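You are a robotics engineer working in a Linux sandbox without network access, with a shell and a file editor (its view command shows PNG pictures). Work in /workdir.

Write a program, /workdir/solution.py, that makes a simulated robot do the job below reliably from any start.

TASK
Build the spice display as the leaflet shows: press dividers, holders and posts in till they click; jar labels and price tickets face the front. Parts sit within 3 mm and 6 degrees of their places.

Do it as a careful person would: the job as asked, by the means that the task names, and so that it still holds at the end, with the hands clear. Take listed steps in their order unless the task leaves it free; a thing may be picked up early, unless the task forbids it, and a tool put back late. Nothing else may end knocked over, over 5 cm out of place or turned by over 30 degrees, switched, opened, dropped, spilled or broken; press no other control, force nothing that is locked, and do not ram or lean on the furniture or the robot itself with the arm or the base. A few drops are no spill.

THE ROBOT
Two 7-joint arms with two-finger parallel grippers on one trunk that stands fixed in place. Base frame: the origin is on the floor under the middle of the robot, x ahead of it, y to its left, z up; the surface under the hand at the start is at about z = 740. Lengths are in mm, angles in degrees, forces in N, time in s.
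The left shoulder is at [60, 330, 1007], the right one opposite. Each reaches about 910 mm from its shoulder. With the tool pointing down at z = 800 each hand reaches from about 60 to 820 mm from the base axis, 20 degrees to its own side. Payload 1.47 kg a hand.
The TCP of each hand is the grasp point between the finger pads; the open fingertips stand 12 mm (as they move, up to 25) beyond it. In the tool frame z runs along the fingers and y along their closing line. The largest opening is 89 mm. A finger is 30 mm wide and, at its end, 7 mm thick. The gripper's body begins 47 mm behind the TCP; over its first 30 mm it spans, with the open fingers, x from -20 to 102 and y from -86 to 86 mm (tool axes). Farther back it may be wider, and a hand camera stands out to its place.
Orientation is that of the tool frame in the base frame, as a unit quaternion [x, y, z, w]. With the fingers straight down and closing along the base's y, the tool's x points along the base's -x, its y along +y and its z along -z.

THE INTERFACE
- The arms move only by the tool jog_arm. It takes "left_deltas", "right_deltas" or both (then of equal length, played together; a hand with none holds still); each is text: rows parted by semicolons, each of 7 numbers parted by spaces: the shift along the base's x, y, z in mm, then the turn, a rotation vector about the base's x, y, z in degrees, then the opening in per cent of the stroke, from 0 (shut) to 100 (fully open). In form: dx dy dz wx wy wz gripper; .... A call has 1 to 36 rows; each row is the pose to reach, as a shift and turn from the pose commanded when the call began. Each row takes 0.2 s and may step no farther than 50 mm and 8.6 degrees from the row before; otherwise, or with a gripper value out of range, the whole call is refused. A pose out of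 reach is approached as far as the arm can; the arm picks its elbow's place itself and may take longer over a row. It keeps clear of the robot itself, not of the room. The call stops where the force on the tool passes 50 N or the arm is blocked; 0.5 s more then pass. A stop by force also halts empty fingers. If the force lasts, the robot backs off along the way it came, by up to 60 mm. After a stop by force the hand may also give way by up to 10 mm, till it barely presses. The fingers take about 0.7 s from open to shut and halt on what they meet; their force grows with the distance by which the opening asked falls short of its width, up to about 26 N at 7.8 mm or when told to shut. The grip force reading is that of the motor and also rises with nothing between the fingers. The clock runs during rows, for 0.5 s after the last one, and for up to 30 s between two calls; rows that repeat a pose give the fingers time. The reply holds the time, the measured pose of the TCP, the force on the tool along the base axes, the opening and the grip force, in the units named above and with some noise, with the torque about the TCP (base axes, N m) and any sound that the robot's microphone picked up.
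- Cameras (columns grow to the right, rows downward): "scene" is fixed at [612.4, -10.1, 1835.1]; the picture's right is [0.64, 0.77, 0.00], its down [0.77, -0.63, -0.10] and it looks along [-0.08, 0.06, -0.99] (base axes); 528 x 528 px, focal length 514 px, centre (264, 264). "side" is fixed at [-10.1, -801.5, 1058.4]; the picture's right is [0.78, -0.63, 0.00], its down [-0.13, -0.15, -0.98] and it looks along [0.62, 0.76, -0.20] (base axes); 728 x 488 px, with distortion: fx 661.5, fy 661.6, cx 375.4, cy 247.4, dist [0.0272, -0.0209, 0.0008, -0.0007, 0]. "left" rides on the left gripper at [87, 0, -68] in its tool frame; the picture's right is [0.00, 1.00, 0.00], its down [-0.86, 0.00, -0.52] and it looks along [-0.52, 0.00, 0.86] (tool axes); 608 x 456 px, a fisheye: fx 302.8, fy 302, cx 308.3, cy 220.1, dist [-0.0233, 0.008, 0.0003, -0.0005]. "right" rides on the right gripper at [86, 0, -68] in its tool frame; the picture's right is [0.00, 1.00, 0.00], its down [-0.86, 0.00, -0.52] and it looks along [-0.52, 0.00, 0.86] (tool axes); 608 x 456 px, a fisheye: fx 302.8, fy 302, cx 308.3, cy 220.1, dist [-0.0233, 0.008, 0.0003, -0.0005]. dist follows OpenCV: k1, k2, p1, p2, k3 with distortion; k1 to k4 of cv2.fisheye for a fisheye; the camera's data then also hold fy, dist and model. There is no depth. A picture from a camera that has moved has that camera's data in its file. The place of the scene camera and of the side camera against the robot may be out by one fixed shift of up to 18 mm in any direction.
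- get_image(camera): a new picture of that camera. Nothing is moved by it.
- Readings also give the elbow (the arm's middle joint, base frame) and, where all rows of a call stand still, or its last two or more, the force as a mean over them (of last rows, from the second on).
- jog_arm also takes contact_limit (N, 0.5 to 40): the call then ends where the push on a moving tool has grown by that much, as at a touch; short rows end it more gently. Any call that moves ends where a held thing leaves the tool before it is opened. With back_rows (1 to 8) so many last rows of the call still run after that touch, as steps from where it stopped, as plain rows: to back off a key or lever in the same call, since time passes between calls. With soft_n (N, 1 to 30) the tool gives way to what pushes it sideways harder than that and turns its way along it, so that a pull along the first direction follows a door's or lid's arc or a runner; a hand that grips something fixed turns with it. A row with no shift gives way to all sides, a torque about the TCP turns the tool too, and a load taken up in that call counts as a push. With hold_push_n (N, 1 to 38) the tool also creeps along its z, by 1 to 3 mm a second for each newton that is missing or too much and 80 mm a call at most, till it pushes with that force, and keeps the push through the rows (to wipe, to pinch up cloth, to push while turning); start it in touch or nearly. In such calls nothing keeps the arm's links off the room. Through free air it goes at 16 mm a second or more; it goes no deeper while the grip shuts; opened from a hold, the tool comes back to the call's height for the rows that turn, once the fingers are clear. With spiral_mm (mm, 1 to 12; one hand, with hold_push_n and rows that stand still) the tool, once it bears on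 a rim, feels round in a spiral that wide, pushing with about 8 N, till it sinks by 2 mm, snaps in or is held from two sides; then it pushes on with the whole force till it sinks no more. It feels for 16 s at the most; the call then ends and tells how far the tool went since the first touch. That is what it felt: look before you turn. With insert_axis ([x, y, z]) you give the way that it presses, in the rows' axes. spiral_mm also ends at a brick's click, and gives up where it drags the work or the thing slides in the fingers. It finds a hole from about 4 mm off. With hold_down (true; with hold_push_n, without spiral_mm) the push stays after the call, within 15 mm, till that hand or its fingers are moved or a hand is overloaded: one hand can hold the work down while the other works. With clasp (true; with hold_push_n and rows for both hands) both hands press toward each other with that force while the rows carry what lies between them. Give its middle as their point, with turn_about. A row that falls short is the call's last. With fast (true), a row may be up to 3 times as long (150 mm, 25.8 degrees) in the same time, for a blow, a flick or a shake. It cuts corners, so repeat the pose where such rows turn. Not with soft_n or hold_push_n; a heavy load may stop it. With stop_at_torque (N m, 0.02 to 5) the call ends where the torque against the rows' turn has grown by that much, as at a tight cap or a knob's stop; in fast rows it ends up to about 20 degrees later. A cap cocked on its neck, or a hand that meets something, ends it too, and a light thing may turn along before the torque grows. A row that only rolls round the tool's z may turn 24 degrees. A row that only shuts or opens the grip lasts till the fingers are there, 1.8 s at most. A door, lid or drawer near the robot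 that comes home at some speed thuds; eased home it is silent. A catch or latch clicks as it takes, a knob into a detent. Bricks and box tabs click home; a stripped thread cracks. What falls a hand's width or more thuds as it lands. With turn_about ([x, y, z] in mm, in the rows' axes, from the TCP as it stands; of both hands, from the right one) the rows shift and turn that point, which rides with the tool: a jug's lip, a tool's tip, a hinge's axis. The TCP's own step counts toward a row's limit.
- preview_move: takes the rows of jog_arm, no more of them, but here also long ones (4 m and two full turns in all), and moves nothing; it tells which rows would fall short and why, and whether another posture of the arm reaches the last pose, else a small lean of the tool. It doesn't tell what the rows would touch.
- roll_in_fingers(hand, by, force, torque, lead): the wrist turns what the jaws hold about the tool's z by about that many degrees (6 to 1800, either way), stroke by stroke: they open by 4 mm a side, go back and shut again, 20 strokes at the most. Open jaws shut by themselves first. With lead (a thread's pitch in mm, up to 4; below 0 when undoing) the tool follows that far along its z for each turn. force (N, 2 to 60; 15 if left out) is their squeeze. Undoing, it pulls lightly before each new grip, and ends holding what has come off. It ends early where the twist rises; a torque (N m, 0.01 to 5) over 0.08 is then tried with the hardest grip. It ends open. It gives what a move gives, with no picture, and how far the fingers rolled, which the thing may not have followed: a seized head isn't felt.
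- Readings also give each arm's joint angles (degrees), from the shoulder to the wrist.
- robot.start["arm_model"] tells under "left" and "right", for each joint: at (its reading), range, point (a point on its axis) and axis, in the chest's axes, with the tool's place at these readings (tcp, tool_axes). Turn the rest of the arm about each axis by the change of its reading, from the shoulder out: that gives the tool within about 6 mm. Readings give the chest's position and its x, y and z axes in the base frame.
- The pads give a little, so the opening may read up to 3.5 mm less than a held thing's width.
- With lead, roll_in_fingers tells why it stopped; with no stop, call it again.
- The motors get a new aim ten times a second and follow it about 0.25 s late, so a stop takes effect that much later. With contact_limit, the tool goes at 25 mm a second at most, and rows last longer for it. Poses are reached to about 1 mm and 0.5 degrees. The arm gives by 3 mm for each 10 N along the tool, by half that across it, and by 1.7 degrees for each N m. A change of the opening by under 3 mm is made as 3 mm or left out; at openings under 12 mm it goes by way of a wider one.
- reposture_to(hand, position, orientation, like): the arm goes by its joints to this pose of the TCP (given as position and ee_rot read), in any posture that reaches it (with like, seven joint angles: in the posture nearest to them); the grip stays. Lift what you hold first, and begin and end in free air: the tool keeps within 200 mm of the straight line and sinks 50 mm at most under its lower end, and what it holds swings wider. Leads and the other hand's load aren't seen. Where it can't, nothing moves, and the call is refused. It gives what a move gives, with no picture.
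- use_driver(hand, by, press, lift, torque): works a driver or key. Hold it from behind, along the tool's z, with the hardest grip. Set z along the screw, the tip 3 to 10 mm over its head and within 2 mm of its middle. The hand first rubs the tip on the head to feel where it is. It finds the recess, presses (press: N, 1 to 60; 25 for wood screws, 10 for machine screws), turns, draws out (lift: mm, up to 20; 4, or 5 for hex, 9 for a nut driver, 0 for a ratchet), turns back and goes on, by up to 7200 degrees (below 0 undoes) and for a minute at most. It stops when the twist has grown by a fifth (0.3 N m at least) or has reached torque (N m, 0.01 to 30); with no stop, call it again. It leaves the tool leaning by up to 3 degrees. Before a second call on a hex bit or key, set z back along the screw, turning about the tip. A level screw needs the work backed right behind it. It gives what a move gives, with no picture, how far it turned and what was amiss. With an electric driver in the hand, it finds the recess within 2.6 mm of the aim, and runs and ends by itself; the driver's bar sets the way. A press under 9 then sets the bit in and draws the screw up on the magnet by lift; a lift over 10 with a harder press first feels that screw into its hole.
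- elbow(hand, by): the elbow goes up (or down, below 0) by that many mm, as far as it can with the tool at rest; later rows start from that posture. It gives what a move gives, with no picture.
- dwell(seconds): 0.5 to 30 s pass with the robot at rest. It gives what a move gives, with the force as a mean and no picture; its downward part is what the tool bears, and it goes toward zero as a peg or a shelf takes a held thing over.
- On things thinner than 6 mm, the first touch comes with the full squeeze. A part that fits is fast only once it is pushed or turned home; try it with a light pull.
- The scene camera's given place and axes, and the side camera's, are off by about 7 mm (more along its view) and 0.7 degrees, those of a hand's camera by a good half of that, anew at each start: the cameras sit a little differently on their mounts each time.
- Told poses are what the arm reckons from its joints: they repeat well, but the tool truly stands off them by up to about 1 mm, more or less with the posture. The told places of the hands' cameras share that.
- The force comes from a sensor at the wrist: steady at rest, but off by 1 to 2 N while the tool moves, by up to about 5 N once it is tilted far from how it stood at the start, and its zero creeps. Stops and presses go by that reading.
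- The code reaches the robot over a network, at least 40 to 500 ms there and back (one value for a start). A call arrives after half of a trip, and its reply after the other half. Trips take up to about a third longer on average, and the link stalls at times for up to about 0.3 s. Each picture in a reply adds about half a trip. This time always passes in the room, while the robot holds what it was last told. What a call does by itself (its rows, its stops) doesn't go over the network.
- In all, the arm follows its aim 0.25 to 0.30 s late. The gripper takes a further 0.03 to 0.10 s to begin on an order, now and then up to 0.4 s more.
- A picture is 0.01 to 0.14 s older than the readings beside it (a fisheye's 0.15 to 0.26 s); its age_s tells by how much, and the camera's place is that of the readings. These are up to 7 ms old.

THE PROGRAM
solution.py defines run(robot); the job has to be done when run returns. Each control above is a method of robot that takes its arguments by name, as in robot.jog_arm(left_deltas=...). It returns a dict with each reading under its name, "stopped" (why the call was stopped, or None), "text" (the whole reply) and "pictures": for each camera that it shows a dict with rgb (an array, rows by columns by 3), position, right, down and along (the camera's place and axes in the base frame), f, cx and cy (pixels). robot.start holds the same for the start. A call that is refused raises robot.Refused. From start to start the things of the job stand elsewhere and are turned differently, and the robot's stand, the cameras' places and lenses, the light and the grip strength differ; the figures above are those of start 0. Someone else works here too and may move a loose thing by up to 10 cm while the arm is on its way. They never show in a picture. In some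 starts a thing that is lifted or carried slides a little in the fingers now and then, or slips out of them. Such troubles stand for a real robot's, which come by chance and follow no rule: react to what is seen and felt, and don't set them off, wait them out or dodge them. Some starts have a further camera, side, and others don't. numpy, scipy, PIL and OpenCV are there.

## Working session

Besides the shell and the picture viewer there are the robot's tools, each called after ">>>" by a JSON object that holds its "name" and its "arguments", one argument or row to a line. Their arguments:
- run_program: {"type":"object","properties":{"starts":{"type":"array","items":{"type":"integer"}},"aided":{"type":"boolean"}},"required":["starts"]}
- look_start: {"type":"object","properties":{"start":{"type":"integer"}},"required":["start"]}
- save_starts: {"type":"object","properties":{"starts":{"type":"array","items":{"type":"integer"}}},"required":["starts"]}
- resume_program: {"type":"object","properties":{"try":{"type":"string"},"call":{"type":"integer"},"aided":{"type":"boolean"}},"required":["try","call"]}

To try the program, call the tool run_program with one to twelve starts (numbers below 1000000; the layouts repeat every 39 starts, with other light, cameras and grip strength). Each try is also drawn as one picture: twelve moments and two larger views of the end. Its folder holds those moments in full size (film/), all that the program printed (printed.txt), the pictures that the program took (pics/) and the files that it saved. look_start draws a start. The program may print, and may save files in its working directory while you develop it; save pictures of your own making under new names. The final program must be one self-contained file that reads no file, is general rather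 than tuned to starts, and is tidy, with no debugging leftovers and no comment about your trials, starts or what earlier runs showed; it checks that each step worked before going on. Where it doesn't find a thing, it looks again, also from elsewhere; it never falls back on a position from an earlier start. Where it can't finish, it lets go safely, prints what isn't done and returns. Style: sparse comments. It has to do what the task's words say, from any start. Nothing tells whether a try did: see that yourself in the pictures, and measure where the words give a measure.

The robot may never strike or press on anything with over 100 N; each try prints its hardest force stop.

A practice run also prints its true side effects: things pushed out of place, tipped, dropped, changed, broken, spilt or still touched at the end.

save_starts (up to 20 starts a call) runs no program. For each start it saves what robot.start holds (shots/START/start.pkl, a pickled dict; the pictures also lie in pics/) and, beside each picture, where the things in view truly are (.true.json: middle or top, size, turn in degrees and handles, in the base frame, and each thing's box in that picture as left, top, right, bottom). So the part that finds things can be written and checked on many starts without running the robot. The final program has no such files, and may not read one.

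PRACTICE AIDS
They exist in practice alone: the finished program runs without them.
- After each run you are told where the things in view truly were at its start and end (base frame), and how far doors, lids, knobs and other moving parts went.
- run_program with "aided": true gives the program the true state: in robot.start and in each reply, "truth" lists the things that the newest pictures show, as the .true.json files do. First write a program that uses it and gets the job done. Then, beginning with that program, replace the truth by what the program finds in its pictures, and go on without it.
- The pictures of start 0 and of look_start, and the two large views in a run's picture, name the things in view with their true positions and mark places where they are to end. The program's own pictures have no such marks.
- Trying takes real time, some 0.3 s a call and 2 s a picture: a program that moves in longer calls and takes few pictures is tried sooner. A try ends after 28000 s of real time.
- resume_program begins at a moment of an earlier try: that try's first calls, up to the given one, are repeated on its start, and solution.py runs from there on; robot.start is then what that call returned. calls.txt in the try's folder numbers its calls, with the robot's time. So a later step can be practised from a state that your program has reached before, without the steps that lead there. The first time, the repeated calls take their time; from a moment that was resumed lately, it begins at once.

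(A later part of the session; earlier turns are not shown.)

```bash
cd /workdir; ls src dev; cat src/b_vision2.py
```

```text
dev:
__pycache__
ba1.py
ba2.py
build.py
cam.py
corr0.npy
corr0L.npy
d1.py
d2.py
dc.py
e1.py
e2.py
e3.py
e4.py
e5.py
e6.py
ev.sh
fake.py
final_try1.py
fix9.pkl
g1.py
good_019_dev.py
h1.py
h2.py
h3.py
h4.py
h5.py
h6.py
h7.py
h8.py
h9.py
hooks.py
j1.pkl
j1.py
j2.py
j3.py
j4.py
j5.py
jr.py
k1.py
k2.py
k3.py
k4.py
kin.py
layouts.py
leaf.py
log.txt
lst.py
m1.py
m2.py
m3.py
mk9.py
mk9b.py
mont.py
mz.py
n1.py
n2.py
n3.py
off.py
pr.py
rb.py
rec.py
rec_013.pkl
res.py
s1.py
s2.py
s3.py
set9.pkl
show.py
sol.py
st.sh
state.py
t_bite.py
t_body.py
t_fall.py
t_high.py
t_job.py
t_kin.py
t_plan.py
top.py
tr.py
v.py
v000.pkl
x_cfg.py
x_drop.py
x_pinch.py
x_pinch2.py
x_rel.py
x_survey.py
x_t1.py
x_t2.py
x_t3.py
x_t4.py
zz.py

src:
a_shapes.py
b_vision.py
b_vision2.py
b_vision3.py
c_arms.py
d_plan.py
e_look.py
f_job.py


# ---------------------------------------------------------------- colour

def soft(x, edge, width):
    return .5 + .5 * np.tanh((x - edge) / width)


@functools.lru_cache(8)
def logs(view):
    blurred = cv2.GaussianBlur(view.rgb.astype(np.float32), (0, 0), .7)
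    return np.log((blurred + 6) / (view.white + 6)).astype(np.float32)


@functools.lru_cache(40)
def likeness(view, paint):
    """For each pixel, from 0 to 1, how like that paint it is; the base plate counts as white."""
    if paint == 'ground':
        return np.maximum(likeness(view, 'blue'), likeness(view, 'wood'))
    if paint == 'any':
        return 1 - likeness(view, 'ground')
    if paint == 'busy':
        grey = cv2.GaussianBlur(view.rgb.mean(2), (0, 0), .8)
        odd = abs(np.log((grey + 6) / (cv2.medianBlur(grey.astype(np.uint8), 25) + 6.5)))
        return soft(cv2.GaussianBlur(odd, (0, 0), 2), .06, .025).astype(np.float32)
    L = cv2.GaussianBlur(logs(view), (0, 0), .6)
    a, b, light = L[..., 0] - L[..., 1], L[..., 1] - L[..., 2], L.mean(2)
    grey = lambda width: soft(-abs(a + b + .03), -width, .06) * soft(-abs(a - b), -.22, .06)
    return {
        'red': lambda: soft(a, .48, .1),
        'yellow': lambda: soft(b, .62, .12) * soft(-abs(a - .2), -.25, .08),
        'green': lambda: soft(b - a, .42, .1) * soft(-a, .2, .08),
        'blue': lambda: soft(-a - b, .31, .06) * soft(-b, .07, .05) * soft(light, -1.75, .15),
        'wood': lambda: soft(a + b, .28, .07) * soft(-abs(b - a - .1), -.22, .06) * soft(-b, -.52, .08) * soft(light, -1.5, .2),
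        'white': lambda: grey(.2) * soft(light, -.6, .15),
        'pale': lambda: grey(.22) * soft(light, -1.15, .15),
        'dark': lambda: np.maximum(grey(.34) * soft(-light, 1.1, .15), soft(-light, 1.7, .15) * soft(-abs(a - b), -.3, .1)),
    }[paint]().astype(np.float32)


@functools.lru_cache(40)
def usable(view):
    """The pixels that lie inside the lens's field and are not taken up by the robot."""
    return view.inside(np.stack(np.indices(view.rgb.shape[:2])[::-1], -1), 1) & ~covered(view, view.blockers)


def covered(view, things, grow=2):
    """The pixels that the things take up."""
    mask = np.zeros(view.rgb.shape[:2], np.uint8)
    for thing in things:
        for prism in thing.shape.prisms:
            points = moved(thing.pose, prism.frame)
            ahead = unit(points - view.eye) @ view.pose[:3, 2]
            if ahead.max() > .3:
                uv = view.project(points[ahead > -.1])
                cv2.fillConvexPoly(mask, cv2.convexHull(np.round(uv).astype(np.int32)), 1)
    return cv2.dilate(mask, np.ones((2 * grow + 1,) * 2, np.uint8)) > 0


def lined(view, things):
    """The pixels on and beside the edges of the things."""
    mask = np.zeros(view.rgb.shape[:2], np.uint8)
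    for thing in things:
        edges = thing.shape.edges
        edges = edges[~thing.shape.hides_own(moved(inv(thing.pose), view.eye), edges[:, :3])]
        ends = edges[:, None, :3] + edges[:, None, 3:6] * edges[:, None, 12:] * [[-.5], [.5]]
        cv2.polylines(mask, np.round(view.project(moved(thing.pose, ends))).astype(np.int32), False, 1, 7)
    return mask > 0


def evidence(view, paint, others):
    """For each pixel: up to 1 for the paint, down to -1 for other paints and bare table, mat or base, 0 on other known things.

    On the white base, a pale thing shows only by its marks, its shading and the tint of a clear pane.
    """
    bases = [t for t in others if t.kind == 'base']
    plate, free = covered(view, bases, 1), usable(view) & ~covered(view, [t for t in others if t.kind not in FLOORS])
    against = [likeness(view, 'wood')]
    if paint != 'blue':
        against += [likeness(view, 'blue'), plate * likeness(view, 'white')]
    if paint in COLOURS:
        against += [likeness(view, colour) for colour in COLOURS if colour != paint]
    E = likeness(view, paint) - np.max(against, 0)
    if paint in ('pale', 'any'):
        E[plate] = ((2 * likeness(view, 'busy') - 1) * ~lined(view, bases))[plate]
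        if paint == 'pale' and (plate & free).any():
            tint = cv2.GaussianBlur(logs(view) @ np.float32((-1, .5, .5)), (0, 0), 1.2)
            E[plate] = np.maximum(E, 2 * soft(tint - np.median(tint[plate & free]), .04, .015) - 1)[plate]
    return E * free


def nudged(T, centre, frame, twists):
    """Poses T after each shift and turn (about centre), given in the axes of frame."""
    R = Rotation.from_rotvec(twists[:, 3:] @ frame.T, degrees=True).as_matrix()
    poses = np.tile(np.eye(4), (len(twists), 1, 1))
    poses[:, :3, :3] = R @ T[:3, :3]
    poses[:, :3, 3] = centre + twists[:, :3] @ frame.T + R @ (T[:3, 3] - centre)
    return poses


def maximise(score, size, rounds=7, count=200):
    """Cross-entropy search round 0, with a first spread of 1."""
    mean, root = np.zeros(size), np.eye(size)
    for _ in range(rounds):
        trials = mean + RNG.standard_normal((count, size)) @ root
        trials[0] = mean
        values = score(trials)
        best = trials[np.argsort(-values)[:count // 10]]
        root = np.linalg.cholesky(.75 * np.cov(best.T).reshape(size, size) + .25 * root.T @ root + 1e-9 * np.eye(size)).T
        mean = best[:5].mean(0)
    return mean


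class Blotch:
    """Judges poses of a thing by the colours that its faces would cover."""

    def __init__(self, thing, views, others):
        self.thing, self.views = thing, views
        self.alike = [t for t in others if t.kind == 'base' and thing.paint in ('pale', 'any')]
        skin = thing.shape.skin
        keep = np.random.default_rng(1).permutation(len(skin))[:260]
        self.skin, self.area = skin[keep], skin[keep, 6] * len(skin) / len(keep)
        self.main = self.skin[:, 2] > PAINTED_FROM.get(thing.kind, -99)
        self.maps = [[evidence(view, paint, others) for paint in (thing.paint, 'any')[:2 - self.main.all()]] for view in views]

    def __call__(self, poses):
        """For each pose, the area that speaks for it less that against, and the whole area in sight."""
        R = poses[:, :3, :3].transpose(0, 2, 1)
        points, normals = self.skin[:, :3] @ R + poses[:, None, :3, 3], self.skin[:, 3:6] @ R
        score = whole = 0
        for view, maps in zip(self.views, self.maps):
            facing = np.maximum((unit(view.eye - points) * normals).sum(2), 0) * self.area * np.where(self.main, 1, .15)
            uv = view.project(points)
            E = np.where(self.main, sample(maps[0], uv), sample(maps[-1], uv))
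            score, whole = score + (facing * E).sum(1), whole + (facing * abs(E)).sum(1)
        return score / len(self.views), whole / len(self.views)

    def share(self, T):
        """From -1 to 1: how far the colours agree with that pose; near 0 also where little of it is seen."""
        score, whole = self(T[None])
        return score[0] / (whole[0] + .02 * self.area.sum())

    def spill(self, T):
        """How much of the thing's paint lies close round it, as with a patch of something larger."""
        there = [Thing(self.thing.kind, T)]
        rings = [maps[0][covered(view, there, 7) & ~covered(view, there, 3) & ~covered(view, self.alike)]
                 for view, maps in zip(self.views, self.maps)]
        ring = np.concatenate(rings)
        return np.maximum(ring, 0).sum() / (abs(ring).sum() + 1)

    def improve(self, T, spread):
        centre, spread = moved(T, self.thing.shape.centre), np.array(spread, float)
        poses = lambda x: nudged(T, centre, np.eye(3), x * spread)
        pull = .001 * self.area.sum()
        return poses(maximise(lambda x: self(poses(x))[0] - pull * (x * x).sum(1), 6, count=120)[None])[0]


# ---------------------------------------------------------------- edges

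TRUST = 40


class Outline:
    """The edges of a thing that a view should show, and the image edges found across each of them."""

    def __init__(self, thing, T, view, others, moves, reach):
        edges = thing.shape.edges
        eye = moved(inv(T), view.eye)
        towards = eye - edges[:, :3]
        first, second = (edges[:, 6:9] * towards).sum(1) > 0, (edges[:, 9:12] * towards).sum(1) > 0
        bend = (edges[:, 6:9] * edges[:, 9:12]).sum(1)
        keep = (first != second) | (first & second & ((bend < .8) | (bend > .9999)))
        keep[keep] = ~thing.shape.hides_own(eye, edges[keep, :3])
        points = moved(T, edges[:, :3])
        keep[keep] = view.inside(view.project(points[keep]), 5)
        keep[keep] = unhidden(view.eye, points[keep], others, .3) & unhidden(view.eye, points[keep], view.blockers, 1.5)
        edges, points, rim = edges[keep], points[keep], (first != second)[keep]
        self.keep = keep  #dev
        uv = view.project(points)
        along = view.project(points + edges[:, 3:6] @ T[:3, :3].T) - uv
        self.weight = np.minimum(norm(along) * edges[:, 12], 8) / 4 * np.where(rim, 1, .6)
        along = unit(along)
        across = along[:, ::-1] * (1, -1)
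        outward = view.project(points + (edges[:, 6:9] + edges[:, 9:12]) @ T[:3, :3].T) - uv
        across *= np.where((across * outward).sum(1) < 0, -1, 1)[:, None]
        self.uv, self.across = uv, across  #dev
        self.slopes = np.stack([((view.project(moved(U, edges[:, :3])) - uv) * across).sum(1) for U in moves], 1) * 20
        steps = np.arange(-reach - 2, reach + 2.1, .5)
        line = uv[:, None] + across[:, None] * steps[:, None]
        profile = sum(sample(logs(view), line + along[:, None] * t) for t in (-2, -.7, .7, 2)) / 4
        change, contrast = (norm(values[:, 2:] - values[:, :-2]) for values in (np.exp(profile), profile[:, 1:-1]))
        before, here, after = change[:, :-2], change[:, 1:-1], change[:, 2:]
        strength = ((here > before) & (here >= after)) * (contrast ** 2 / (contrast ** 2 + .003 + .25 * contrast)) ** .7
        if thing.paint not in ('any', 'pale') or thing.kind == 'holder':
            inner = sample(likeness(view, thing.paint), line[:, 2:-2] - 1.5 * across[:, None])
            painted = rim & (edges[:, 2] > PAINTED_FROM.get(thing.kind, -99) - 1)
            strength *= np.where(painted[:, None], .45 + .75 * inner, 1)
        place = steps[2:-2] + .25 * (before - after) / np.minimum(before - 2 * here + after, -1e-9)
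        best = np.argsort(-strength, 1)[:, :6]
        self.found, self.strength = np.take_along_axis(place, best, 1), np.take_along_axis(strength, best, 1)


def fit(thing, views, others, spread, frame=np.eye(3), start=None, riders=()):
    """Lays the edges of the thing, and of riders fixed to it, on those in the views.

    spread tells how far off it may be, in mm and degrees along and about the frame's axes.
    Returns the pose, the share of the edges that was met, and the length of edge in sight (px).
    """
    start = thing.pose if start is None else start
    centre = moved(start, thing.shape.centre)
    basis = np.diag(np.array(spread, float))[np.array(spread) > 0]
    at = lambda x: nudged(start, centre, frame, np.atleast_2d(x) @ basis)
    x, size = np.zeros(len(basis)), len(basis)
    pixels = max(view.f[0] / norm(centre - view.eye) for view in views)
    wide = 2.2 * pixels * np.hypot(max(spread[:3]), np.radians(max(spread[3:])) * thing.shape.radius * .7)
    for scale, blur in ((1, 1.3), (.3, .9), (0, .7)):
        reach = int(np.clip(wide * scale + 3, 4, 30))
        outlines = [Outline(one, at(x)[0] @ link, view, [t for t in others if t is not one], at(x + np.eye(size) / 20) @ link, reach)
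                    for one, link in [(thing, np.eye(4))] + [(r, inv(thing.pose) @ r.pose) for r in riders] for view in views]
        weight, slopes, found, strength = (np.concatenate([getattr(o, name) for o in outlines])
                                           for name in ('weight', 'slopes', 'found', 'strength'))
        if (length := 4 * weight.sum()) < 16:
            return start, 0.0, 0.0
        # Neighbouring samples err together, so that long edges count for no more than this.
        weight *= min(1, TRUST / weight.sum())
        step = np.zeros(size)
        if scale:
            grid = np.arange(-reach - 3, reach + 3.1, .5)
            table = (strength[..., None] * np.exp(-.5 * ((grid - found[..., None]) / blur) ** 2)).max(1)
            rows = np.arange(len(table))

            def score(trials):
                index = np.clip(np.round((trials * scale @ slopes.T - grid[0]) * 2), 0, len(grid) - 1).astype(int)
                return table[rows, index] @ weight - .5 * ((x + trials * scale) ** 2).sum(1)

            step = scale * maximise(score, size, count=500)
        for _ in range(6):
            miss = found - (slopes @ step)[:, None]
            pull = strength * np.exp(-.5 * (miss / blur) ** 2)
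            pick = np.arange(len(miss)), pull.argmax(1)
            w = weight * pull[pick] / blur ** 2
            step += np.linalg.solve(slopes.T @ (w[:, None] * slopes) + np.eye(size), slopes.T @ (w * miss[pick]) - x - step)
        x = x + step
    met = weight @ (np.minimum(strength / .25, 1) * np.exp(-.5 * (miss / .9) ** 2)).max(1) / weight.sum()
    note('fit', thing, start, at(x)[0], met, length, [view.id for view in views])  #dev
    return at(x)[0], met, length
```

```bash
cd /workdir; cat src/e_look.py
```

```text
# ---------------------------------------------------------------- keeping track of things

ZONE = Shape([box((-200, 170), 480, (-18, 140)), Prism([(0, 120), (0, 400), (330, 400), (330, 250)], -400, 400, axis=1)], 50)
MAT_SLOTS = {'divider': MAT_DIVIDERS, 'post': MAT_POSTS, 'holder': MAT_HOLDERS, 'ticket': MAT_TICKETS}
SURE = {'divider': .85, 'post': .85, 'holder': .85, 'ticket': .9, 'jar': .88, 'sign': .85}


class Scene(Rig):
    """Finds the things on the table and keeps their poses up to date."""

    def __init__(self, robot):
        super().__init__(robot)
        self.base = self.lanes = None
        self.mats = {}
        self.parts = [Thing('jar', colour=c) for c in COLOURS for _ in JAR_ROWS] + [Thing('sign')]
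        self.parts += [Thing(kind) for kind in PRESSED for _ in MAT_SLOTS[kind]] + [Thing('ticket', colour=c) for c in COLOURS]

    def known(self, but=None):
        return [t for t in self.things if t.pose is not None and t is not but and t.kind != 'zone']

    def nearest_arms(self, point, azimuth=180):
        """The free arms, by their nearness to that side of the point."""
        return sorted((arm for arm in self.arms if not arm.held), key=lambda arm: norm(arm.shoulder - point - 120 * heading(azimuth)))

    def overview(self):
        view = View(self.picture('scene'))
        view.blockers = [body for arm in self.arms for body in arm.bodies()]
        note('look', self, view)  #dev
        return view

    def find_base(self):
        """A view that shows the base's holes, and the base's rough pose."""
        for arm in self.arms:
            arm.park()
        looks = [self.overview] + [functools.partial(arm.watch, np.array([x, y * arm.outward, self.table]), [180], 70, 400)
                                   for x, y in ((550, 0), (700, 100), (450, 250)) for arm in self.arms]
        for look in looks:
            if view := look():
                count, T = match_holes(view, self.table + TABLE_TO_BASE)
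                if count > 8:
                    return view, T
        raise Trouble('the base was not found')

    def survey(self, twist):
        """Finds everything, and how the hand cameras sit; twist turns the ring of views."""
        self.things, self.mats, self.lanes = list(self.parts), {}, None
        for part in self.parts:
            part.pose = None
        first, T = self.find_base()
        self.base, zone = Thing('base', T), Thing('zone', pose(T[:3, 3]), shape=ZONE)
        self.things += [self.base, zone]
        first.white = plate_colour([first], T)
        rough = sorted(find_mats([first], self.base, self.table), key=lambda M: -M[1, 3])
        if len(rough) < 2:
            rough = [T @ flat(-20, y, TABLE_TO_MAT - TABLE_TO_BASE) for y in (300, -300)]
        plate, sides = [], []
        for arm, M in zip(self.arms, rough):
            own = np.degrees(np.arctan2(*(arm.shoulder - T[:3, 3])[1::-1]))
            plate.append([view for aim, azimuth, elevation, distance in (
                ((0, 0, 0), own, 45, 290), ((-30, 40, 0), own - 80, 70, 250), ((0, -50, 0), own, 88, 230),
                ((-30, -40, 0), own + 80, 70, 250), ((-20, 50, 0), 180, 55, 250))
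                if (view := arm.watch(moved(T, aim), [azimuth + twist], elevation, distance, 30, True))])
            sides.append([view for aim, azimuth, elevation, distance in (
                ((30, 0, 0), -90 * arm.outward, 65, 270), ((0, 0, 0), 180, 45, 300), ((0, 0, 0), 180, 75, 330),
                ((40, 60 * arm.outward, 0), 90 * arm.outward, 65, 270))
                if (view := arm.watch(moved(M, aim), [azimuth + twist], elevation, distance, fresh=True))])
            arm.park()
        self.base.pose, mounts, counts = calibrate(plate, T)
        if min(counts) < 3:
            raise Trouble('the hand cameras did not see the base well enough')
        self.table = self.base.pose[2, 3] - TABLE_TO_BASE
        for arm, mount, near, far in zip(self.arms, mounts, plate, sides):
            arm.mount, arm.white = mount, plate_colour(near, self.base.pose)
            for view in near + far:
                view.pose, view.white = view.anchor @ mount, arm.white
        first.pose = shifted(first.pose, (self.base.pose - T)[:3, 3])
        self.lay_out(first, sum(plate, []), sides)
        self.things.remove(zone)

    def lay_out(self, first, plate, sides):
        """Finds the mats, the leaflet and the parts in the survey's views."""
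        mats = find_mats([first] + sum(sides, []), self.base, self.table)
        if len(mats) < 2:
            raise Trouble('the two mats were not found')
        views = {id(M): max(sides, key=lambda side: -norm(side[0].eye - M[:3, 3])) for M in mats}
        warmth = lambda M: sum(level_map(seen := views[id(M)], [likeness(v, c) for v in seen], M[:3, 3] + 84 * Z, 130, 5)[0].sum()
                               for c in ('red', 'yellow'))
        for kind, M in zip(('parts mat', 'jar mat'), sorted(mats, key=warmth)):
            mat = self.mats[kind] = Thing(kind, M)
            mat.views = views[id(M)]
            mat.pose = fit(mat, mat.views, self.known(), (6, 6, 0, 0, 0, 2))[0]
            self.things.append(mat)
        leaflet, met = find_leaflet([first] + plate[::2], self.known(), self.base, self.table)
        self.things.append(leaflet)
        self.lanes = lane_colours(leaflet, plate, self.known(leaflet))
        for azimuth, arm in itertools.product((0, 25), self.arms):
            if not self.lanes and (view := arm.watch(moved(leaflet.pose, (20, -105, 40)), [yaw_of(leaflet.pose) + 180 + azimuth], 40, 280)):
                leaflet.pose = find_leaflet([first, view], self.known(leaflet), self.base, self.table)[0].pose
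                self.lanes = lane_colours(leaflet, [view], self.known(leaflet))
        if not self.lanes:
            raise Trouble("the leaflet's plan could not be read")
        for part in self.parts:
            mat = self.mats['jar mat' if part.colour else 'parts mat']
            part.last, others = mat.pose[:3, 3], self.known()
            for slot in MAT_SLOTS.get(part.kind, ()):
                if all(norm(t.pose[:3, 3] - moved(mat.pose, slot)) > 10 for t in others if t in self.parts):
                    seen = Sighting(Blotch(part, mat.views, others), others, mat.pose @ pose(slot), (1, 1, .3, .3, .3, 1))
                    if seen.worth > (.75 if part.colour else .5) and (not part.colour or seen.share > 0):
                        part.pose, part.views = seen.pose, list(mat.views)
                        break
            if part.pose is None:
                self.spot(part, mat.views, part.last, 320)
        for part in self.parts:
            if part.pose is None:
                self.hunt(part)
        note('layout', *[f'\n{t} {ps(t.pose)}' for t in self.things])  #dev

    def spot(self, part, views, centre, reach):
        return self.accept(part, views, search(part, views, self.known(part), self.table, centre, reach))

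    def accept(self, part, views, found, leeway=0.0):
        note('best', part, found and found.pose, found and found.worth, [view.id for view in views])  #dev
        if not found or found.worth < SURE[part.kind] - leeway:
            return False
        part.pose, part.views = found.pose, list(views)
        self.read_print(part)
        note('found', part, part.pose, found.worth)  #dev
        return True

    def surround(self, centre, distance, elevation=55):
        """Views of a place from above and from three sides."""
        def looks(azimuth, rise):
            arms = self.nearest_arms(centre, azimuth)
            for arm in arms:
                yield arm.watch(centre, [azimuth], rise, distance, fresh=True)
            for arm in arms:
                if not (arm.other.held or arm.other.parked()) and arm.other.go_home():
                    yield arm.watch(centre, [azimuth], rise, distance, fresh=True)

        views, twist = [], RNG.uniform(-20, 20)
        for azimuth, rise in ((180, 85), (130, elevation), (-130, elevation), (0, 65)):
            views += itertools.islice(filter(None, looks(azimuth + twist, rise)), 1)
        return self.anchor(views) if views and norm(centre - self.base.centre) < 170 else views

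    def hunt(self, part):
        """Looks for a lost part from several sides, near where it last was and then farther off."""
        places = [part.last] + [t.pose[:3, 3] + (0, y, 0) for t in (*self.mats.values(), self.base) for y in (110, -110)]
        for centre in sorted(places, key=lambda place: norm(place - part.last)):
            for distance, reach, leeway in ((270, 220, 0), (200, 50, .15)):
                centre = np.r_[centre[:2], self.table + 30]
                views = self.surround(centre, distance)
                found = len(views) > 1 and search(part, views, self.known(part), self.table, centre, reach)
                if self.accept(part, views, found, leeway):
                    return self.review(views, part)
                if not found or found.worth < SURE[part.kind] - .35:
                    break
                centre = moved(found.pose, part.shape.centre)
                part.hints = [found.pose] + part.hints[-3:]
        raise Trouble(f'the {part} was not found')

    def in_holder(self, part):
        return abs(part.pose[2, 0]) < .4 and any(t.kind == 'holder' and t.placed and apart(part, t) < 1 for t in self.known(part))

    def read_print(self, part):
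        """Turns the part's pose to match its label or print, and tells whether that is beyond doubt."""
        others = self.known(part)
        if part.kind == 'jar':
            part.pose, margin = facing_label(part, part.pose, part.views, others)
        elif part.kind == 'ticket' and self.in_holder(part):
            # The holder hides the print, but a ticket only gets into it the way round that it was held.
            T = min((inv(self.base.pose) @ T for T in same_outline(part, part.pose)), key=lambda T: norm(rotvec(T)))
            in_slot = abs(moved(T, part.shape.centre)[0] - HOLDER_X) < 4
            part.pose = self.base.pose @ (pose((HOLDER_X, *T[1:3, 3]), turn(X, rotvec(T)[0])) if in_slot else T)
            return True
        elif part.kind in ('ticket', 'sign'):
            part.pose, margin = upright_print(part, part.pose, part.views, others)
        else:
            return True
        note('print', part, part.pose, margin, [view.id for view in part.views])  #dev
        return margin > CLEAR

    def study(self, part):
        """Takes further looks till the part's label or print is beyond doubt."""
        for i in range(4):
            if self.read_print(part):
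                return
            lying = abs(part.pose[2, 2]) < .7
            normal = heading(180 + (LABEL * (-1) ** i if part.kind == 'jar' else 180 * (i % 2)))
            points = normal * (part.shape.hi[0] + 3) + np.linspace(.3, .6, 4)[:, None] * part.shape.hi * Z
            azimuth = np.degrees(np.arctan2(*(part.pose[:3, :3] @ normal)[1::-1]))
            for arm in self.nearest_arms(part.centre)[:1]:
                view = (arm.watch(part.centre, [azimuth], 75, 200, 90, True) if lying
                        else arm.watch(part.centre, [azimuth], 42, 200, 45, True, part, points))
                if view and not self.confirm(part, view, i > 0):
                    self.hunt(part)

    def confirm(self, part, view, lenient=False):
        """Corrects a resting part's pose by a new view, or finds where it has been moved; failing that, the part is lost.

        With lenient it is enough that the view does not speak against the pose.
        """
        others, spread = self.known(part), (2, 2, .3, .3, .3, 2.5)
        blotch = Blotch(part, [view], others)
        seen = Sighting(blotch, others, part.pose, spread)
        if seen.worth > SURE[part.kind] - (.3 if part.kind in PRESSED else .2) and norm(moved(seen.pose, part.shape.centre) - part.centre) < 4:
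            part.views = part.views + [view]
            part.pose = Sighting(Blotch(part, part.views[-4:], others), others, seen.pose, spread).pose
        elif not (lenient and blotch.share(part.pose) > -.1 or self.spot(part, [view], part.centre, 130)):
            part.lose()
        return part.pose is not None

    def review(self, views, but=None):
        """Looks again for the loose parts that these views do not show where they were."""
        for part in self.parts:
            if part.pose is None or part is but or part.placed and part.kind in PRESSED or any(part is arm.held for arm in self.arms):
                continue
            near = [view for view in views if norm(view.eye - part.centre) < 330 and view.inside(view.project(part.centre), 25)]
            if near and part.kind != 'post' and Blotch(part, near, self.known(part)).share(part.pose) < -.1:
                note('gone', part, part.pose)  #dev
                part.last, before = part.centre, (part.pose, part.views)
                if self.spot(part, near, part.last, 130) and norm(part.centre - part.last) < 7:
                    part.pose, part.views = before
                part.placed &= part.pose is before[0]

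    def anchor(self, views):
        """Follows the base, which lies loose, then shifts each camera till the base falls where its picture shows it."""
        base, others = self.base, self.known(self.base)
        riders = [t for t in self.parts if t.placed and t.kind in ('divider', 'post')]
        for spread in ((1, 1, 0, 0, 0, .5), (4, 4, 0, 0, 0, 2.5), (12, 12, 0, 0, 0, 6)):
            T, met, length = fit(base, views, others, spread, riders=riders)
            if met > .5 and length > 100:
                for part in self.parts:
                    if part.placed:
                        part.pose = T @ inv(base.pose) @ part.pose
                base.pose = T
                break
        note('base', base.pose, met, length)  #dev
        for view in views:
            T, met, length = fit(base, [view], others, (.6, .6, .6, 0, 0, 0), riders=riders)
            if met > .45 and length > 100:
                view.sag = (base.pose - T)[:3, 3]
                view.pose = shifted(view.pose, view.sag)
        return views
```

```bash
cd /workdir; cat src/b_vision3.py; cat dev/dc.py; cat dev/off.py
```

```text
# ---------------------------------------------------------------- print

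def paper(view, points, normals, others):
    """How much like white paper a face looks at those points, and how much each reading counts."""
    uv = view.project(points)
    facing = np.clip((unit(view.eye - points) * normals).sum(1) - .15, 0, 1)
    seen = view.inside(uv) & (facing > 0)
    seen[seen] = unhidden(view.eye, points[seen], others + view.blockers, 1.5)
    L = sample(logs(view), uv)
    tint = np.hypot(L[:, 0] - L[:, 1], L[:, 1] - L[:, 2] - .03)
    return soft(-tint, -.19, .07), facing * seen * 200 / norm(view.eye - points)


# How much paler than the coloured band above it a label's field is, in a mix of channels that is 1 at half way.
PALER = {'red': (-2.9, 1.75, 1.15), 'yellow': (-1.3, -1.3, 2.6), 'green': (6, -8.6, 2.6)}
CLEAR = 3.2


def label_turn(jar, T, views, others):
    """The turn about the jar's axis that brings its front onto the label's middle, and how clearly that is seen."""
    degrees = np.arange(0, 360, 2.)
    normals = heading(degrees + 180)
    points = moved(T, normals[:, None] * 23.2 + np.outer((48, 50, 52, 22, 27, 32, 36, 40), Z))
    votes = 0
    for view in views:
        uv = view.project(points)
        seen = view.inside(uv) & unhidden(view.eye, points.reshape(-1, 3), others + view.blockers, 1.5).reshape(-1, 8)
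        pale = np.ma.array(sample(logs(view), uv) @ PALER[jar.colour], mask=~seen)
        label = soft(np.ma.median(pale[:, 3:], 1) - np.ma.median(pale[:, :3], 1), 1, .4) - .5
        towards = view.eye - points[:, 4]
        votes += label.filled(0) * np.clip((unit(towards) * (normals @ T[:3, :3].T)).sum(1) - .2, 0, .5) * 400 / np.maximum(norm(towards), 150)
    score = np.clip(LABEL - abs(wrap(degrees - degrees[:, None])), -1, 1) @ votes
    best = degrees[score.argmax()]
    return wrap(best), score.max() - score[abs(wrap(degrees - best)) > 12].max()


def label_end(T, views, others):
    """The small turn about a jar's axis that brings the end of its label's white field onto the one seen; 0 if none is."""
    degrees = np.arange(-13, 13.1, .5)
    drops, whole = np.zeros(len(degrees)), 0
    for view, side in itertools.product(views, (1, -1)):
        normals = heading(180 + side * LABEL + degrees)
        points = moved(T, normals[:, None] * 23.2 + np.outer(np.arange(21, 43), Z))
        uv, towards = view.project(points), view.eye - points.mean((0, 1))
        rows = (view.inside(uv) & unhidden(view.eye, points.reshape(-1, 3), others + view.blockers, 1).reshape(len(uv), -1)).all(0)
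        facing = unit(towards) @ T[:3, :3] @ unit(normals.mean(0))
        if facing > .5 and rows.any():
            blue, weight = np.exp(sample(logs(view), uv[:, rows])[..., 2]).mean(1), rows.sum() * facing * 200 / norm(towards)
            drops, whole = drops - weight * side * np.gradient(blue) / blue.max(), whole + weight
    drops = ndimage.gaussian_filter1d(drops, 2)
    if whole < 1.5 or drops.max() < .02 * whole:
        return 0.0
    peak = np.maximum(drops - .6 * drops.max(), 0) * (abs(degrees - degrees[drops.argmax()]) < 5)
    return degrees @ peak / peak.sum()


def facing_label(jar, T, views, others):
    """The pose T turned to match the jar's label, and how clearly that is seen."""
    degrees, margin = label_turn(jar, T, views, others)
    T = T @ flat(0, 0, 0, degrees)
    return T @ flat(0, 0, 0, label_end(T, views, others)), margin


def same_outline(thing, T):
    """The pose T of a ticket or the sign, and those that differ from it only by the print."""
    middle = pose(thing.shape.centre)
    return [T] + [T @ middle @ pose(R=turn(axis, 180)) @ inv(middle) for axis in (X, Y, Z)[:3 if thing.kind == 'ticket' else 1]]


def upright_print(thing, T, views, others):
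    """Of the poses with the same outline as T, the one that matches the print, and how clearly."""
    faces, field = ((-6, 6), (34, 43)) if thing.kind == 'sign' else ((-1,), (5, 19))
    grid = np.array([(0, y, z) for y in np.linspace(-.6, .6, 17) * thing.shape.hi[1] for z in np.linspace(*field, 5)])
    options = []
    for U in same_outline(thing, T):
        readings = [paper(view, moved(U, grid + x * X), np.sign(x) * U[:3, 0], others) for view in views for x in faces]
        options.append((sum((white - .3) @ weight for white, weight in readings), U))
    (best, U), (second, _) = sorted(options, key=lambda option: -option[0])[:2]
    return U if best > options[0][0] + 1 else T, best - second


def lane_colours(leaflet, views, others):
    """The colours of the three lanes from the left, as the leaflet's plan shows them; None if it is unclear."""
    face = leaflet.pose @ pose(R=turn(Y, 30))
    points = moved(face, [(-1, y + d, z) for y in (-81, -104.5, -128) for d in (-3, 0, 3) for z in (28, 34, 40, 46, 52)])
    votes = np.zeros((3, 3))
    for view in views:
        uv = view.project(points)
        seen = view.inside(uv) & unhidden(view.eye, points, others + view.blockers, 2)
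        L = sample(logs(view), uv)
        a, b = L[:, 0] - L[:, 1], L[:, 1] - L[:, 2]
        votes += (seen * np.array([a > .3, (b > .5) & (abs(a - .1) < .2), a < -.15])).reshape(3, 3, -1).sum(2)
    (best, order), (second, _) = sorted((-votes[order, range(3)].sum(), order) for order in itertools.permutations(range(3)))[:2]
    note('lanes', votes.ravel())  #dev
    return [COLOURS[i] for i in order] if second - best > 8 and votes[order, range(3)].min() > 3 else None


# ---------------------------------------------------------------- search

# The axes of a part that can point up when it is at rest, each with the turns that look different.
RESTS = {'divider': [(Z, 180), (Y, 360)], 'post': [(Z, 1), (X, 360)], 'ticket': [(Z, 180), (X, 360)],
         'holder': [(Z, 180), (X, 360), (-Z, 180), (Y, 360)], 'jar': [(Z, 1), (X, 360), (-Z, 1)], 'sign': [(Z, 180), (X, 180)]}
ROUND = ('jar', 'post')


def floor_under(point, things, table):
    for thing in things:
        if thing.kind in FLOORS and (abs(moved(inv(thing.pose), point)[:2]) < thing.shape.hi[:2]).all():
            return thing.pose[2, 3]
    return table


def level_map(views, maps, centre, reach, step):
    """The mean of the views' maps on the level of centre, and the points it was taken at."""
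    ticks = np.arange(-reach, reach + 1, step)
    grid = centre + np.stack(np.meshgrid(ticks, ticks, [0], indexing='ij'), -1)[:, :, 0]
    return sum(sample(E, view.project(grid)) for view, E in zip(views, maps)) / len(views), grid


def guesses(blotch, others, table, centre, reach):
    """Poses at rest, within reach of centre, wherever a patch of the thing's colour could be it."""
    shape, kind, poses = blotch.thing.shape, blotch.thing.kind, []
    painted = shape.skin[shape.skin[:, 2] > PAINTED_FROM.get(kind, -99), :3].mean(0)
    ring = abs(norm(np.stack(np.indices((91, 91)), -1) - 45) * 3 - min(shape.radius, 60) - 15) < 10
    for up, period in RESTS[kind]:
        R = turn(X, 180) if up[2] < 0 else turn(np.cross(up, Z), 90)
        height = (R @ painted)[2] - (shape.corners @ up).min()
        E, grid = level_map(blotch.views, [m[0] for m in blotch.maps], np.r_[centre[:2], table + 8 + height], reach + 90, 3)
        E = (cv2.GaussianBlur(E, (0, 0), np.sort(shape.hi - shape.lo)[1] / 13)
             - 2 * cv2.filter2D(np.maximum(E, 0), -1, ring / ring.sum()))
        tops = np.argwhere((E == ndimage.maximum_filter(E, 7)) & (norm((grid - centre)[..., :2]) < reach))
        for i, j in sorted(tops, key=lambda top: -E[tuple(top)])[:8]:
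            point = np.r_[grid[i, j, :2], floor_under(grid[i, j], others, table) + height]
            poses += [flat(*point, yaw) @ pose(-R @ painted, R) for yaw in range(0, period, 15)]
    return np.reshape(poses, (-1, 4, 4))


def levelled(T, up):
    """The axes of T, turned by the least that makes that direction of its own point up."""
    return Rotation.align_vectors([Z], [T[:3, :3] @ up])[0].as_matrix() @ T[:3, :3]


def at_rest(thing, T, others, table):
    """The nearest pose in which the thing lies or stands flat on what is under it."""
    up = max((axis * s for axis, _ in RESTS[thing.kind] for s in (1, -1)), key=lambda axis: T[2, :3] @ axis)
    if thing.kind in ROUND and abs(T[2, 2]) < .7:
        up = unit(T[2, :3] * (1, 1, 0))
    R, centre = levelled(T, up), moved(T, thing.shape.centre)
    U = pose(centre - R @ thing.shape.centre, R)
    U[2, 3] = floor_under(centre, others, table) - (thing.shape.corners @ up).min()
    return U


class Sighting:
    """A thing fitted to the views from a first guess, with how far the pictures bear it out."""

    def __init__(self, blotch, others, start, spread):
        if blotch.thing.kind in ROUND and start[2, 2] > .9:
            spread = (*spread[:5], 0)
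        self.pose, self.met, self.length = fit(blotch.thing, blotch.views, others, spread, start=start)
        if blotch.thing.kind == 'post' and self.pose[2, 2] < .99:
            self.pose = self.pose @ flat(0, 0, 0, np.degrees(np.arctan2(*self.pose[2, 1::-1])))
        self.share, self.spill = blotch.share(self.pose), blotch.spill(self.pose)
        self.worth = self.met + .5 * self.share - .6 * self.spill - 15 / (self.length + 15)
        points, solids = blotch.thing.shape.points, others
        if self.pose[2, 2] > .99:
            points, solids = points[points[:, 2] >= 0], [t for t in others if t.kind == 'base']
        for solid in solids:
            if norm(solid.centre - self.pose[:3, 3]) < solid.shape.radius + 2 * blotch.thing.shape.radius:
                depth = -solid.shape.distance(moved(inv(solid.pose) @ self.pose, points))
                self.worth -= max(depth.max() - 3, 0) / 10 + max((depth > 1.5).mean() - .05, 0)
        note('sight', blotch.thing, self.pose, self.met, self.length, self.share, self.spill, self.worth)  #dev


def let_down(shape, poses, others, table):
    """The poses lowered or raised till they touch what is under them."""
    cell = lambda points: (points[..., :2] - poses[0, :2, 3]) / 2 + 150
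    tops = np.full((300, 300), table, np.float32)
    solids = [moved(t.pose, prism.corners) for t in others if t.kind != 'leaflet' for prism in t.shape.prisms]
    for corners in sorted(solids, key=lambda corners: corners[:, 2].max()):
        cv2.fillConvexPoly(tops, cv2.convexHull(np.int32(cell(corners))), corners[:, 2].max())
    points = RNG.permutation(shape.points)[:200] @ poses[:, :3, :3].transpose(0, 2, 1) + poses[:, None, :3, 3]
    poses[:, 2, 3] -= (points[..., 2] - sample(tops, cell(points))).min(1)
    return poses


def tumbled(shape, seed, others, table, count=3000):
    """Random poses round the seed, half of them turned much as it is, on or a little sunk into what is under them."""
    scatter = lambda lo, hi: RNG.standard_normal((count, 3)) * RNG.uniform(lo, hi, (count, 1))
    twists = np.c_[scatter(1, 12 + shape.radius / 4), scatter(0, 25)]
    twists[::2, 3:] = Rotation.random(count // 2, RNG).as_rotvec(degrees=True)
    poses = let_down(shape, nudged(seed, moved(seed, shape.centre), np.eye(3), twists), others, table)
    poses[:, 2, 3] -= RNG.uniform(-18, 18, count).clip(0)
    return poses


def best_of(blotch, others, poses, count, per_place, tilt=1):
    """Sightings from the likeliest few of the poses that differ from each other."""
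    shape, chosen, is_round = blotch.thing.shape, [], blotch.thing.kind in ROUND
    score, whole = blotch(poses)
    for T in poses[np.argsort(-score / np.sqrt(whole + 1))[:600]]:
        near = [U for U in chosen if norm(moved(U, shape.centre) - moved(T, shape.centre)) < shape.radius]
        alike = any(T[:3, 2] @ U[:3, 2] > .8 and (is_round or abs(T[:3, 0] @ U[:3, 0]) > .8) for U in near)
        if len(chosen) < count and len(near) < per_place and not alike:
            chosen.append(T)
    chosen = [blotch.improve(T, (5 + shape.radius / 10,) * 2 + (2 + tilt / 4, tilt, tilt, 8)) for T in chosen]
    spread = (2.5, 2.5, 1.3 + tilt / 8, 1.2 + tilt / 3, 1.2 + tilt / 3, 4)
    return [Sighting(blotch, others, T, spread) for T in chosen if blotch.share(T) > 0]


def search(thing, views, others, table, centre, reach):
    """The best sighting of the thing within reach of centre, or None."""
    blotch, shape, found = Blotch(thing, views, others), thing.shape, []
    best = lambda: max(found, key=lambda sighting: sighting.worth)
    for count, per_place in ((5, 2), (6, 6)):
        if len(poses := guesses(blotch, others, table, centre, reach)):
            found += best_of(blotch, others, poses, count, per_place)
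        if found:
            centre, reach = moved(best().pose, shape.centre), shape.radius * .6
    if len(views) > 1 and (thing.hints or found and best().worth < 1):
        fallen = [let_down(shape, np.array([T]), others, table)[0] for T in thing.hints[-1:]]
        found += [Sighting(blotch, others, T, (3,) * 6) for T in thing.hints + fallen]
        for seed in fallen + [best().pose]:
            found += best_of(blotch, others, tumbled(shape, seed, others, table), 5, 4, tilt=9)
        for i in range(16):
            T = sorted(found, key=lambda sighting: -sighting.worth)[i % 2].pose
            T = nudged(T, moved(T, shape.centre), np.eye(3), RNG.standard_normal((1, 6)) * (2, 2, 2, 6, 6, 6))[0]
            found.append(Sighting(blotch, others, T, (3, 3, 3, 7, 7, 7)))
    if not found:
        return None
    wide = 3 + shape.radius / 15
    for _ in range(2):
        found.append(Sighting(blotch, others, best().pose, (wide, wide, 3, 4, 4, 4)))
    if thing.kind in PRESSED:
        flip = pose(shape.hi[2] * Z, turn(Y, 180))
        found += [Sighting(blotch, others, best().pose @ flip @ pose(h * Z), (2, 2, 2, 2, 2, 2)) for h in (0, shape.lo[2])]
    resting = Sighting(blotch, others, at_rest(thing, best().pose, others, table), (2, 2, .3, .3, .3, 3))
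    return resting if resting.worth > best().worth - .07 else best()


def find_mats(views, base, table):
    """Rough places of the blue mats, taken to face roughly the way that the base does."""
    E, grid = level_map(views, [evidence(view, 'blue', [base]) for view in views], np.r_[base.pose[:2, 3], table + TABLE_TO_MAT], 700, 5)
    best = []
    for yaw in yaw_of(base.pose) + np.arange(-60, 61, 3):
        x, y = (np.stack(np.indices((101, 101)) * 5. - 250, -1) @ turn(Z, yaw)[:2, :2]).transpose(2, 0, 1)
        outside = np.maximum(abs(x) - 145, abs(y) - 120)
        S = cv2.filter2D(E, -1, ((outside < 0) * 1. - (abs(outside - 15) < 15)).astype(np.float32), borderType=cv2.BORDER_CONSTANT)
        best += [(S[i, j], flat(*grid[i, j], yaw)) for i, j in np.argwhere((S == ndimage.maximum_filter(S, 41)) & (S > 500))]
    mats = []
    for _, T in sorted(best, key=lambda option: -option[0]):
        if all(norm((T - U)[:3, 3]) > 220 for U in mats):
            mats.append(T)
    return mats[:2]


def find_leaflet(views, others, base, table):
    """The leaflet behind the base: a pale face that rises from bare table."""
    leaflet = Thing('leaflet')
    poses = np.array([base.pose @ flat(x, y, table - base.pose[2, 3], yaw) for x in range(100, 400, 12)
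                      for y in range(-300, 301, 20) for yaw in range(-32, 33, 4)])
    face = [(.58 * z, y, z) for z in (8, 20, 45, 80) for y in np.linspace(-195, 195, 9)]
    beside = [(x, y, 0) for x in (-10, -25) for y in np.linspace(-195, 195, 9)] + [(x, y, 0) for x in (0, 20, 40) for y in (-235, 235)]
    points = np.array(face + beside) @ poses[:, :3, :3].transpose(0, 2, 1) + poses[:, None, :3, 3]
    signs = np.r_[np.ones(len(face)), np.full(len(beside), -1.5)]
    score = sum(sample(evidence(view, 'pale', others), view.project(points)) @ signs for view in views)
    fits = [fit(leaflet, views, others, (8, 14, 0, 0, 0, 2), start=T) for T in poses[np.argsort(-score)[:4]]]
    leaflet.pose, met, _ = max(fits, key=lambda result: result[1])
    return leaflet, met
from off import *
import sys
for run in sys.argv[1:]:
  for d in sorted(glob.glob(f'../runs/{run}_*')):
    out=[]
    for i in (17,19,20,23,24,27):
        try: v=load1(f'{d}/v{i:03d}.pkl')
        except Exception: continue
        if v.name!='right': continue
        w=load1(f'{d}/v023.pkl') if i<23 else v
        if i<23: v.white=load1(f'{d}/v024.pkl').white if load1(f'{d}/v024.pkl').name=='right' else w.white
        T=[t for t in things_of(w) if t.pose is not None]
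        mat=next((t for t in T if t.kind=='parts mat'),None)
        D=[t for t in T if t.kind=='divider' and not t.placed and t.pose[2,3]<756]
        if mat is None or not D: continue
        L=logs(v); c=L[...,2]-L[...,0]; l=L.mean(2); u=usable(v)
        md=cv2.erode(covered(v,D,0).astype(np.uint8),np.ones((5,5)))>0; md&=u
        mm=covered(v,[mat],0)&~covered(v,[t for t in T if t.kind in PINCHES],6)&u
        if md.sum()>300 and mm.sum()>1000: out.append('%d: div %.2f/%.2f l%.1f mat %.2f/%.2f l%.1f dk%.2f'%(i,np.median(c[md]),np.percentile(c[md],85),np.median(l[md]),np.percentile(c[mm],10),np.median(c[mm]),np.median(l[mm]),evidence(v,'dark',[])[md].mean()))
    print(d[8:11],d[-3:],' | '.join(out[-2:]))
# offline helpers: load recorded views, overlays
import sys, glob, json; sys.path.insert(0,'/workdir/dev')
from fake import *
from cam import sheet
_rig=Rig(Fake(0))
def load1(f):
    d=pickle.load(open(f,'rb')); v=View.__new__(View); v.__dict__.update(d); v.rgb=cv2.imdecode(d['jpg'],1); v.blockers=[]
    for a,(T,q,gap,_) in zip(_rig.arms,d['arms']):
        a.pose,a.q,a.gap=T,q,gap; v.blockers+=a.bodies(camera=a.side!=d['name'])
    return v
def load(run,ids=None):
    fs=sorted(glob.glob(f'/workdir/runs/{run}/v[0-9]*.pkl'))
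    return [load1(f) for f in (fs if ids is None else [fs[i] for i in ids])]
def things_of(v):
    out=[]
    for k,c,T,p in v.things:
        if k in SHAPES: t=Thing(k,T,c); t.placed=p; out.append(t)
    return out
def draw(v,things,scale=2,crop=None,flip=True):
    im=cv2.resize(v.rgb,None,fx=scale,fy=scale,interpolation=cv2.INTER_CUBIC)
    for t in things:
        if t.pose is None: continue
        E=t.shape.edges; T=inv(t.pose); eye=moved(T,v.eye); w=eye-E[:,:3]
        f1,f2=(E[:,6:9]*w).sum(1)>0,(E[:,9:12]*w).sum(1)>0; c=(E[:,6:9]*E[:,9:12]).sum(1)
        k=(f1!=f2)|(f1&f2&((c<.8)|(c>.9999))); P=E[k,:3]; P=P[~t.shape.hides_own(eye,P)]
        for u in v.project(moved(t.pose,P)): cv2.circle(im,tuple(np.round(((u+.5)*scale-.5)*4).astype(int)),2+scale,(255,0,255),-1,cv2.LINE_AA,2)
    if crop is not None:
        c,r=crop; u=(v.project(np.asarray(c,float))+.5)*scale; im=cv2.getRectSubPix(im,(int(2*r*scale),int(2*r*scale*.8)),tuple(map(float,np.round(u))))
    return np.ascontiguousarray(im[::-1,::-1]) if flip and v.fisheye is not None else im
def set9():
    D=pickle.load(open('/workdir/dev/set9.pkl','rb'))
    for V,B in D.values():
        for v in V:
            for a,(T,q,gap,_) in zip(_rig.arms,v.arms): a.pose,a.q,a.gap=T,q,gap; v.blockers+=a.bodies(camera=a.side!=v.name)
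    return D
NAMES={'header sign':('sign',None,27.5),'lane divider':('divider',None,16),'ticket holder':('holder',None,6),'red price ticket':('ticket','red',18),'yellow price ticket':('ticket','yellow',18),'green price ticket':('ticket','green',18),
 'chilli flake jar':('jar','red',42),'five spice jar':('jar','yellow',42),'green pepper jar':('jar','green',42)}
def true_things(truths):
    T={}
    for L in truths:
        for t in L or []: T[(t['name'],tuple(t['centre']))]=t
    out=[]
    for t in T.values():
        if t['name'] in NAMES:
            k,c,h=NAMES[t['name']]; x=Thing(k,flat(*t['centre'][:2],t['centre'][2]-h,t['yaw']+90),c); x.tilt=t['tilt']; x.mid=np.array(t['centre']); out.append(x)
    return out
def true_mats(things):
    d=[t for t in things if t.kind=='divider']; k=[t for t in things if t.kind=='ticket']
    return [Thing(n,flat(*np.mean([t.pose[:3,3] for t in L],0)[:2],752,yaw_of(L[0].pose))@flat(x,0,0)) for n,L,x in (('parts mat',d,80),('jar mat',k,100))]
from cam import shots
def old(run,i,D):
    s=shots(run)[i]; v=View(s['pic']); h=s['cam']; ref=[w for w in D[0][0] if w.name==h][0]; L=s['last']
    v.anchor=pose(L[h+'_position'],v.pose[:3,:3]); v.pose=v.anchor@inv(ref.anchor)@ref.pose; v.white=ref.white; v.id=i; v.name=h
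    for a in _rig.arms: a.read(L); v.blockers+=a.bodies(camera=a.side!=h)
    return v
```

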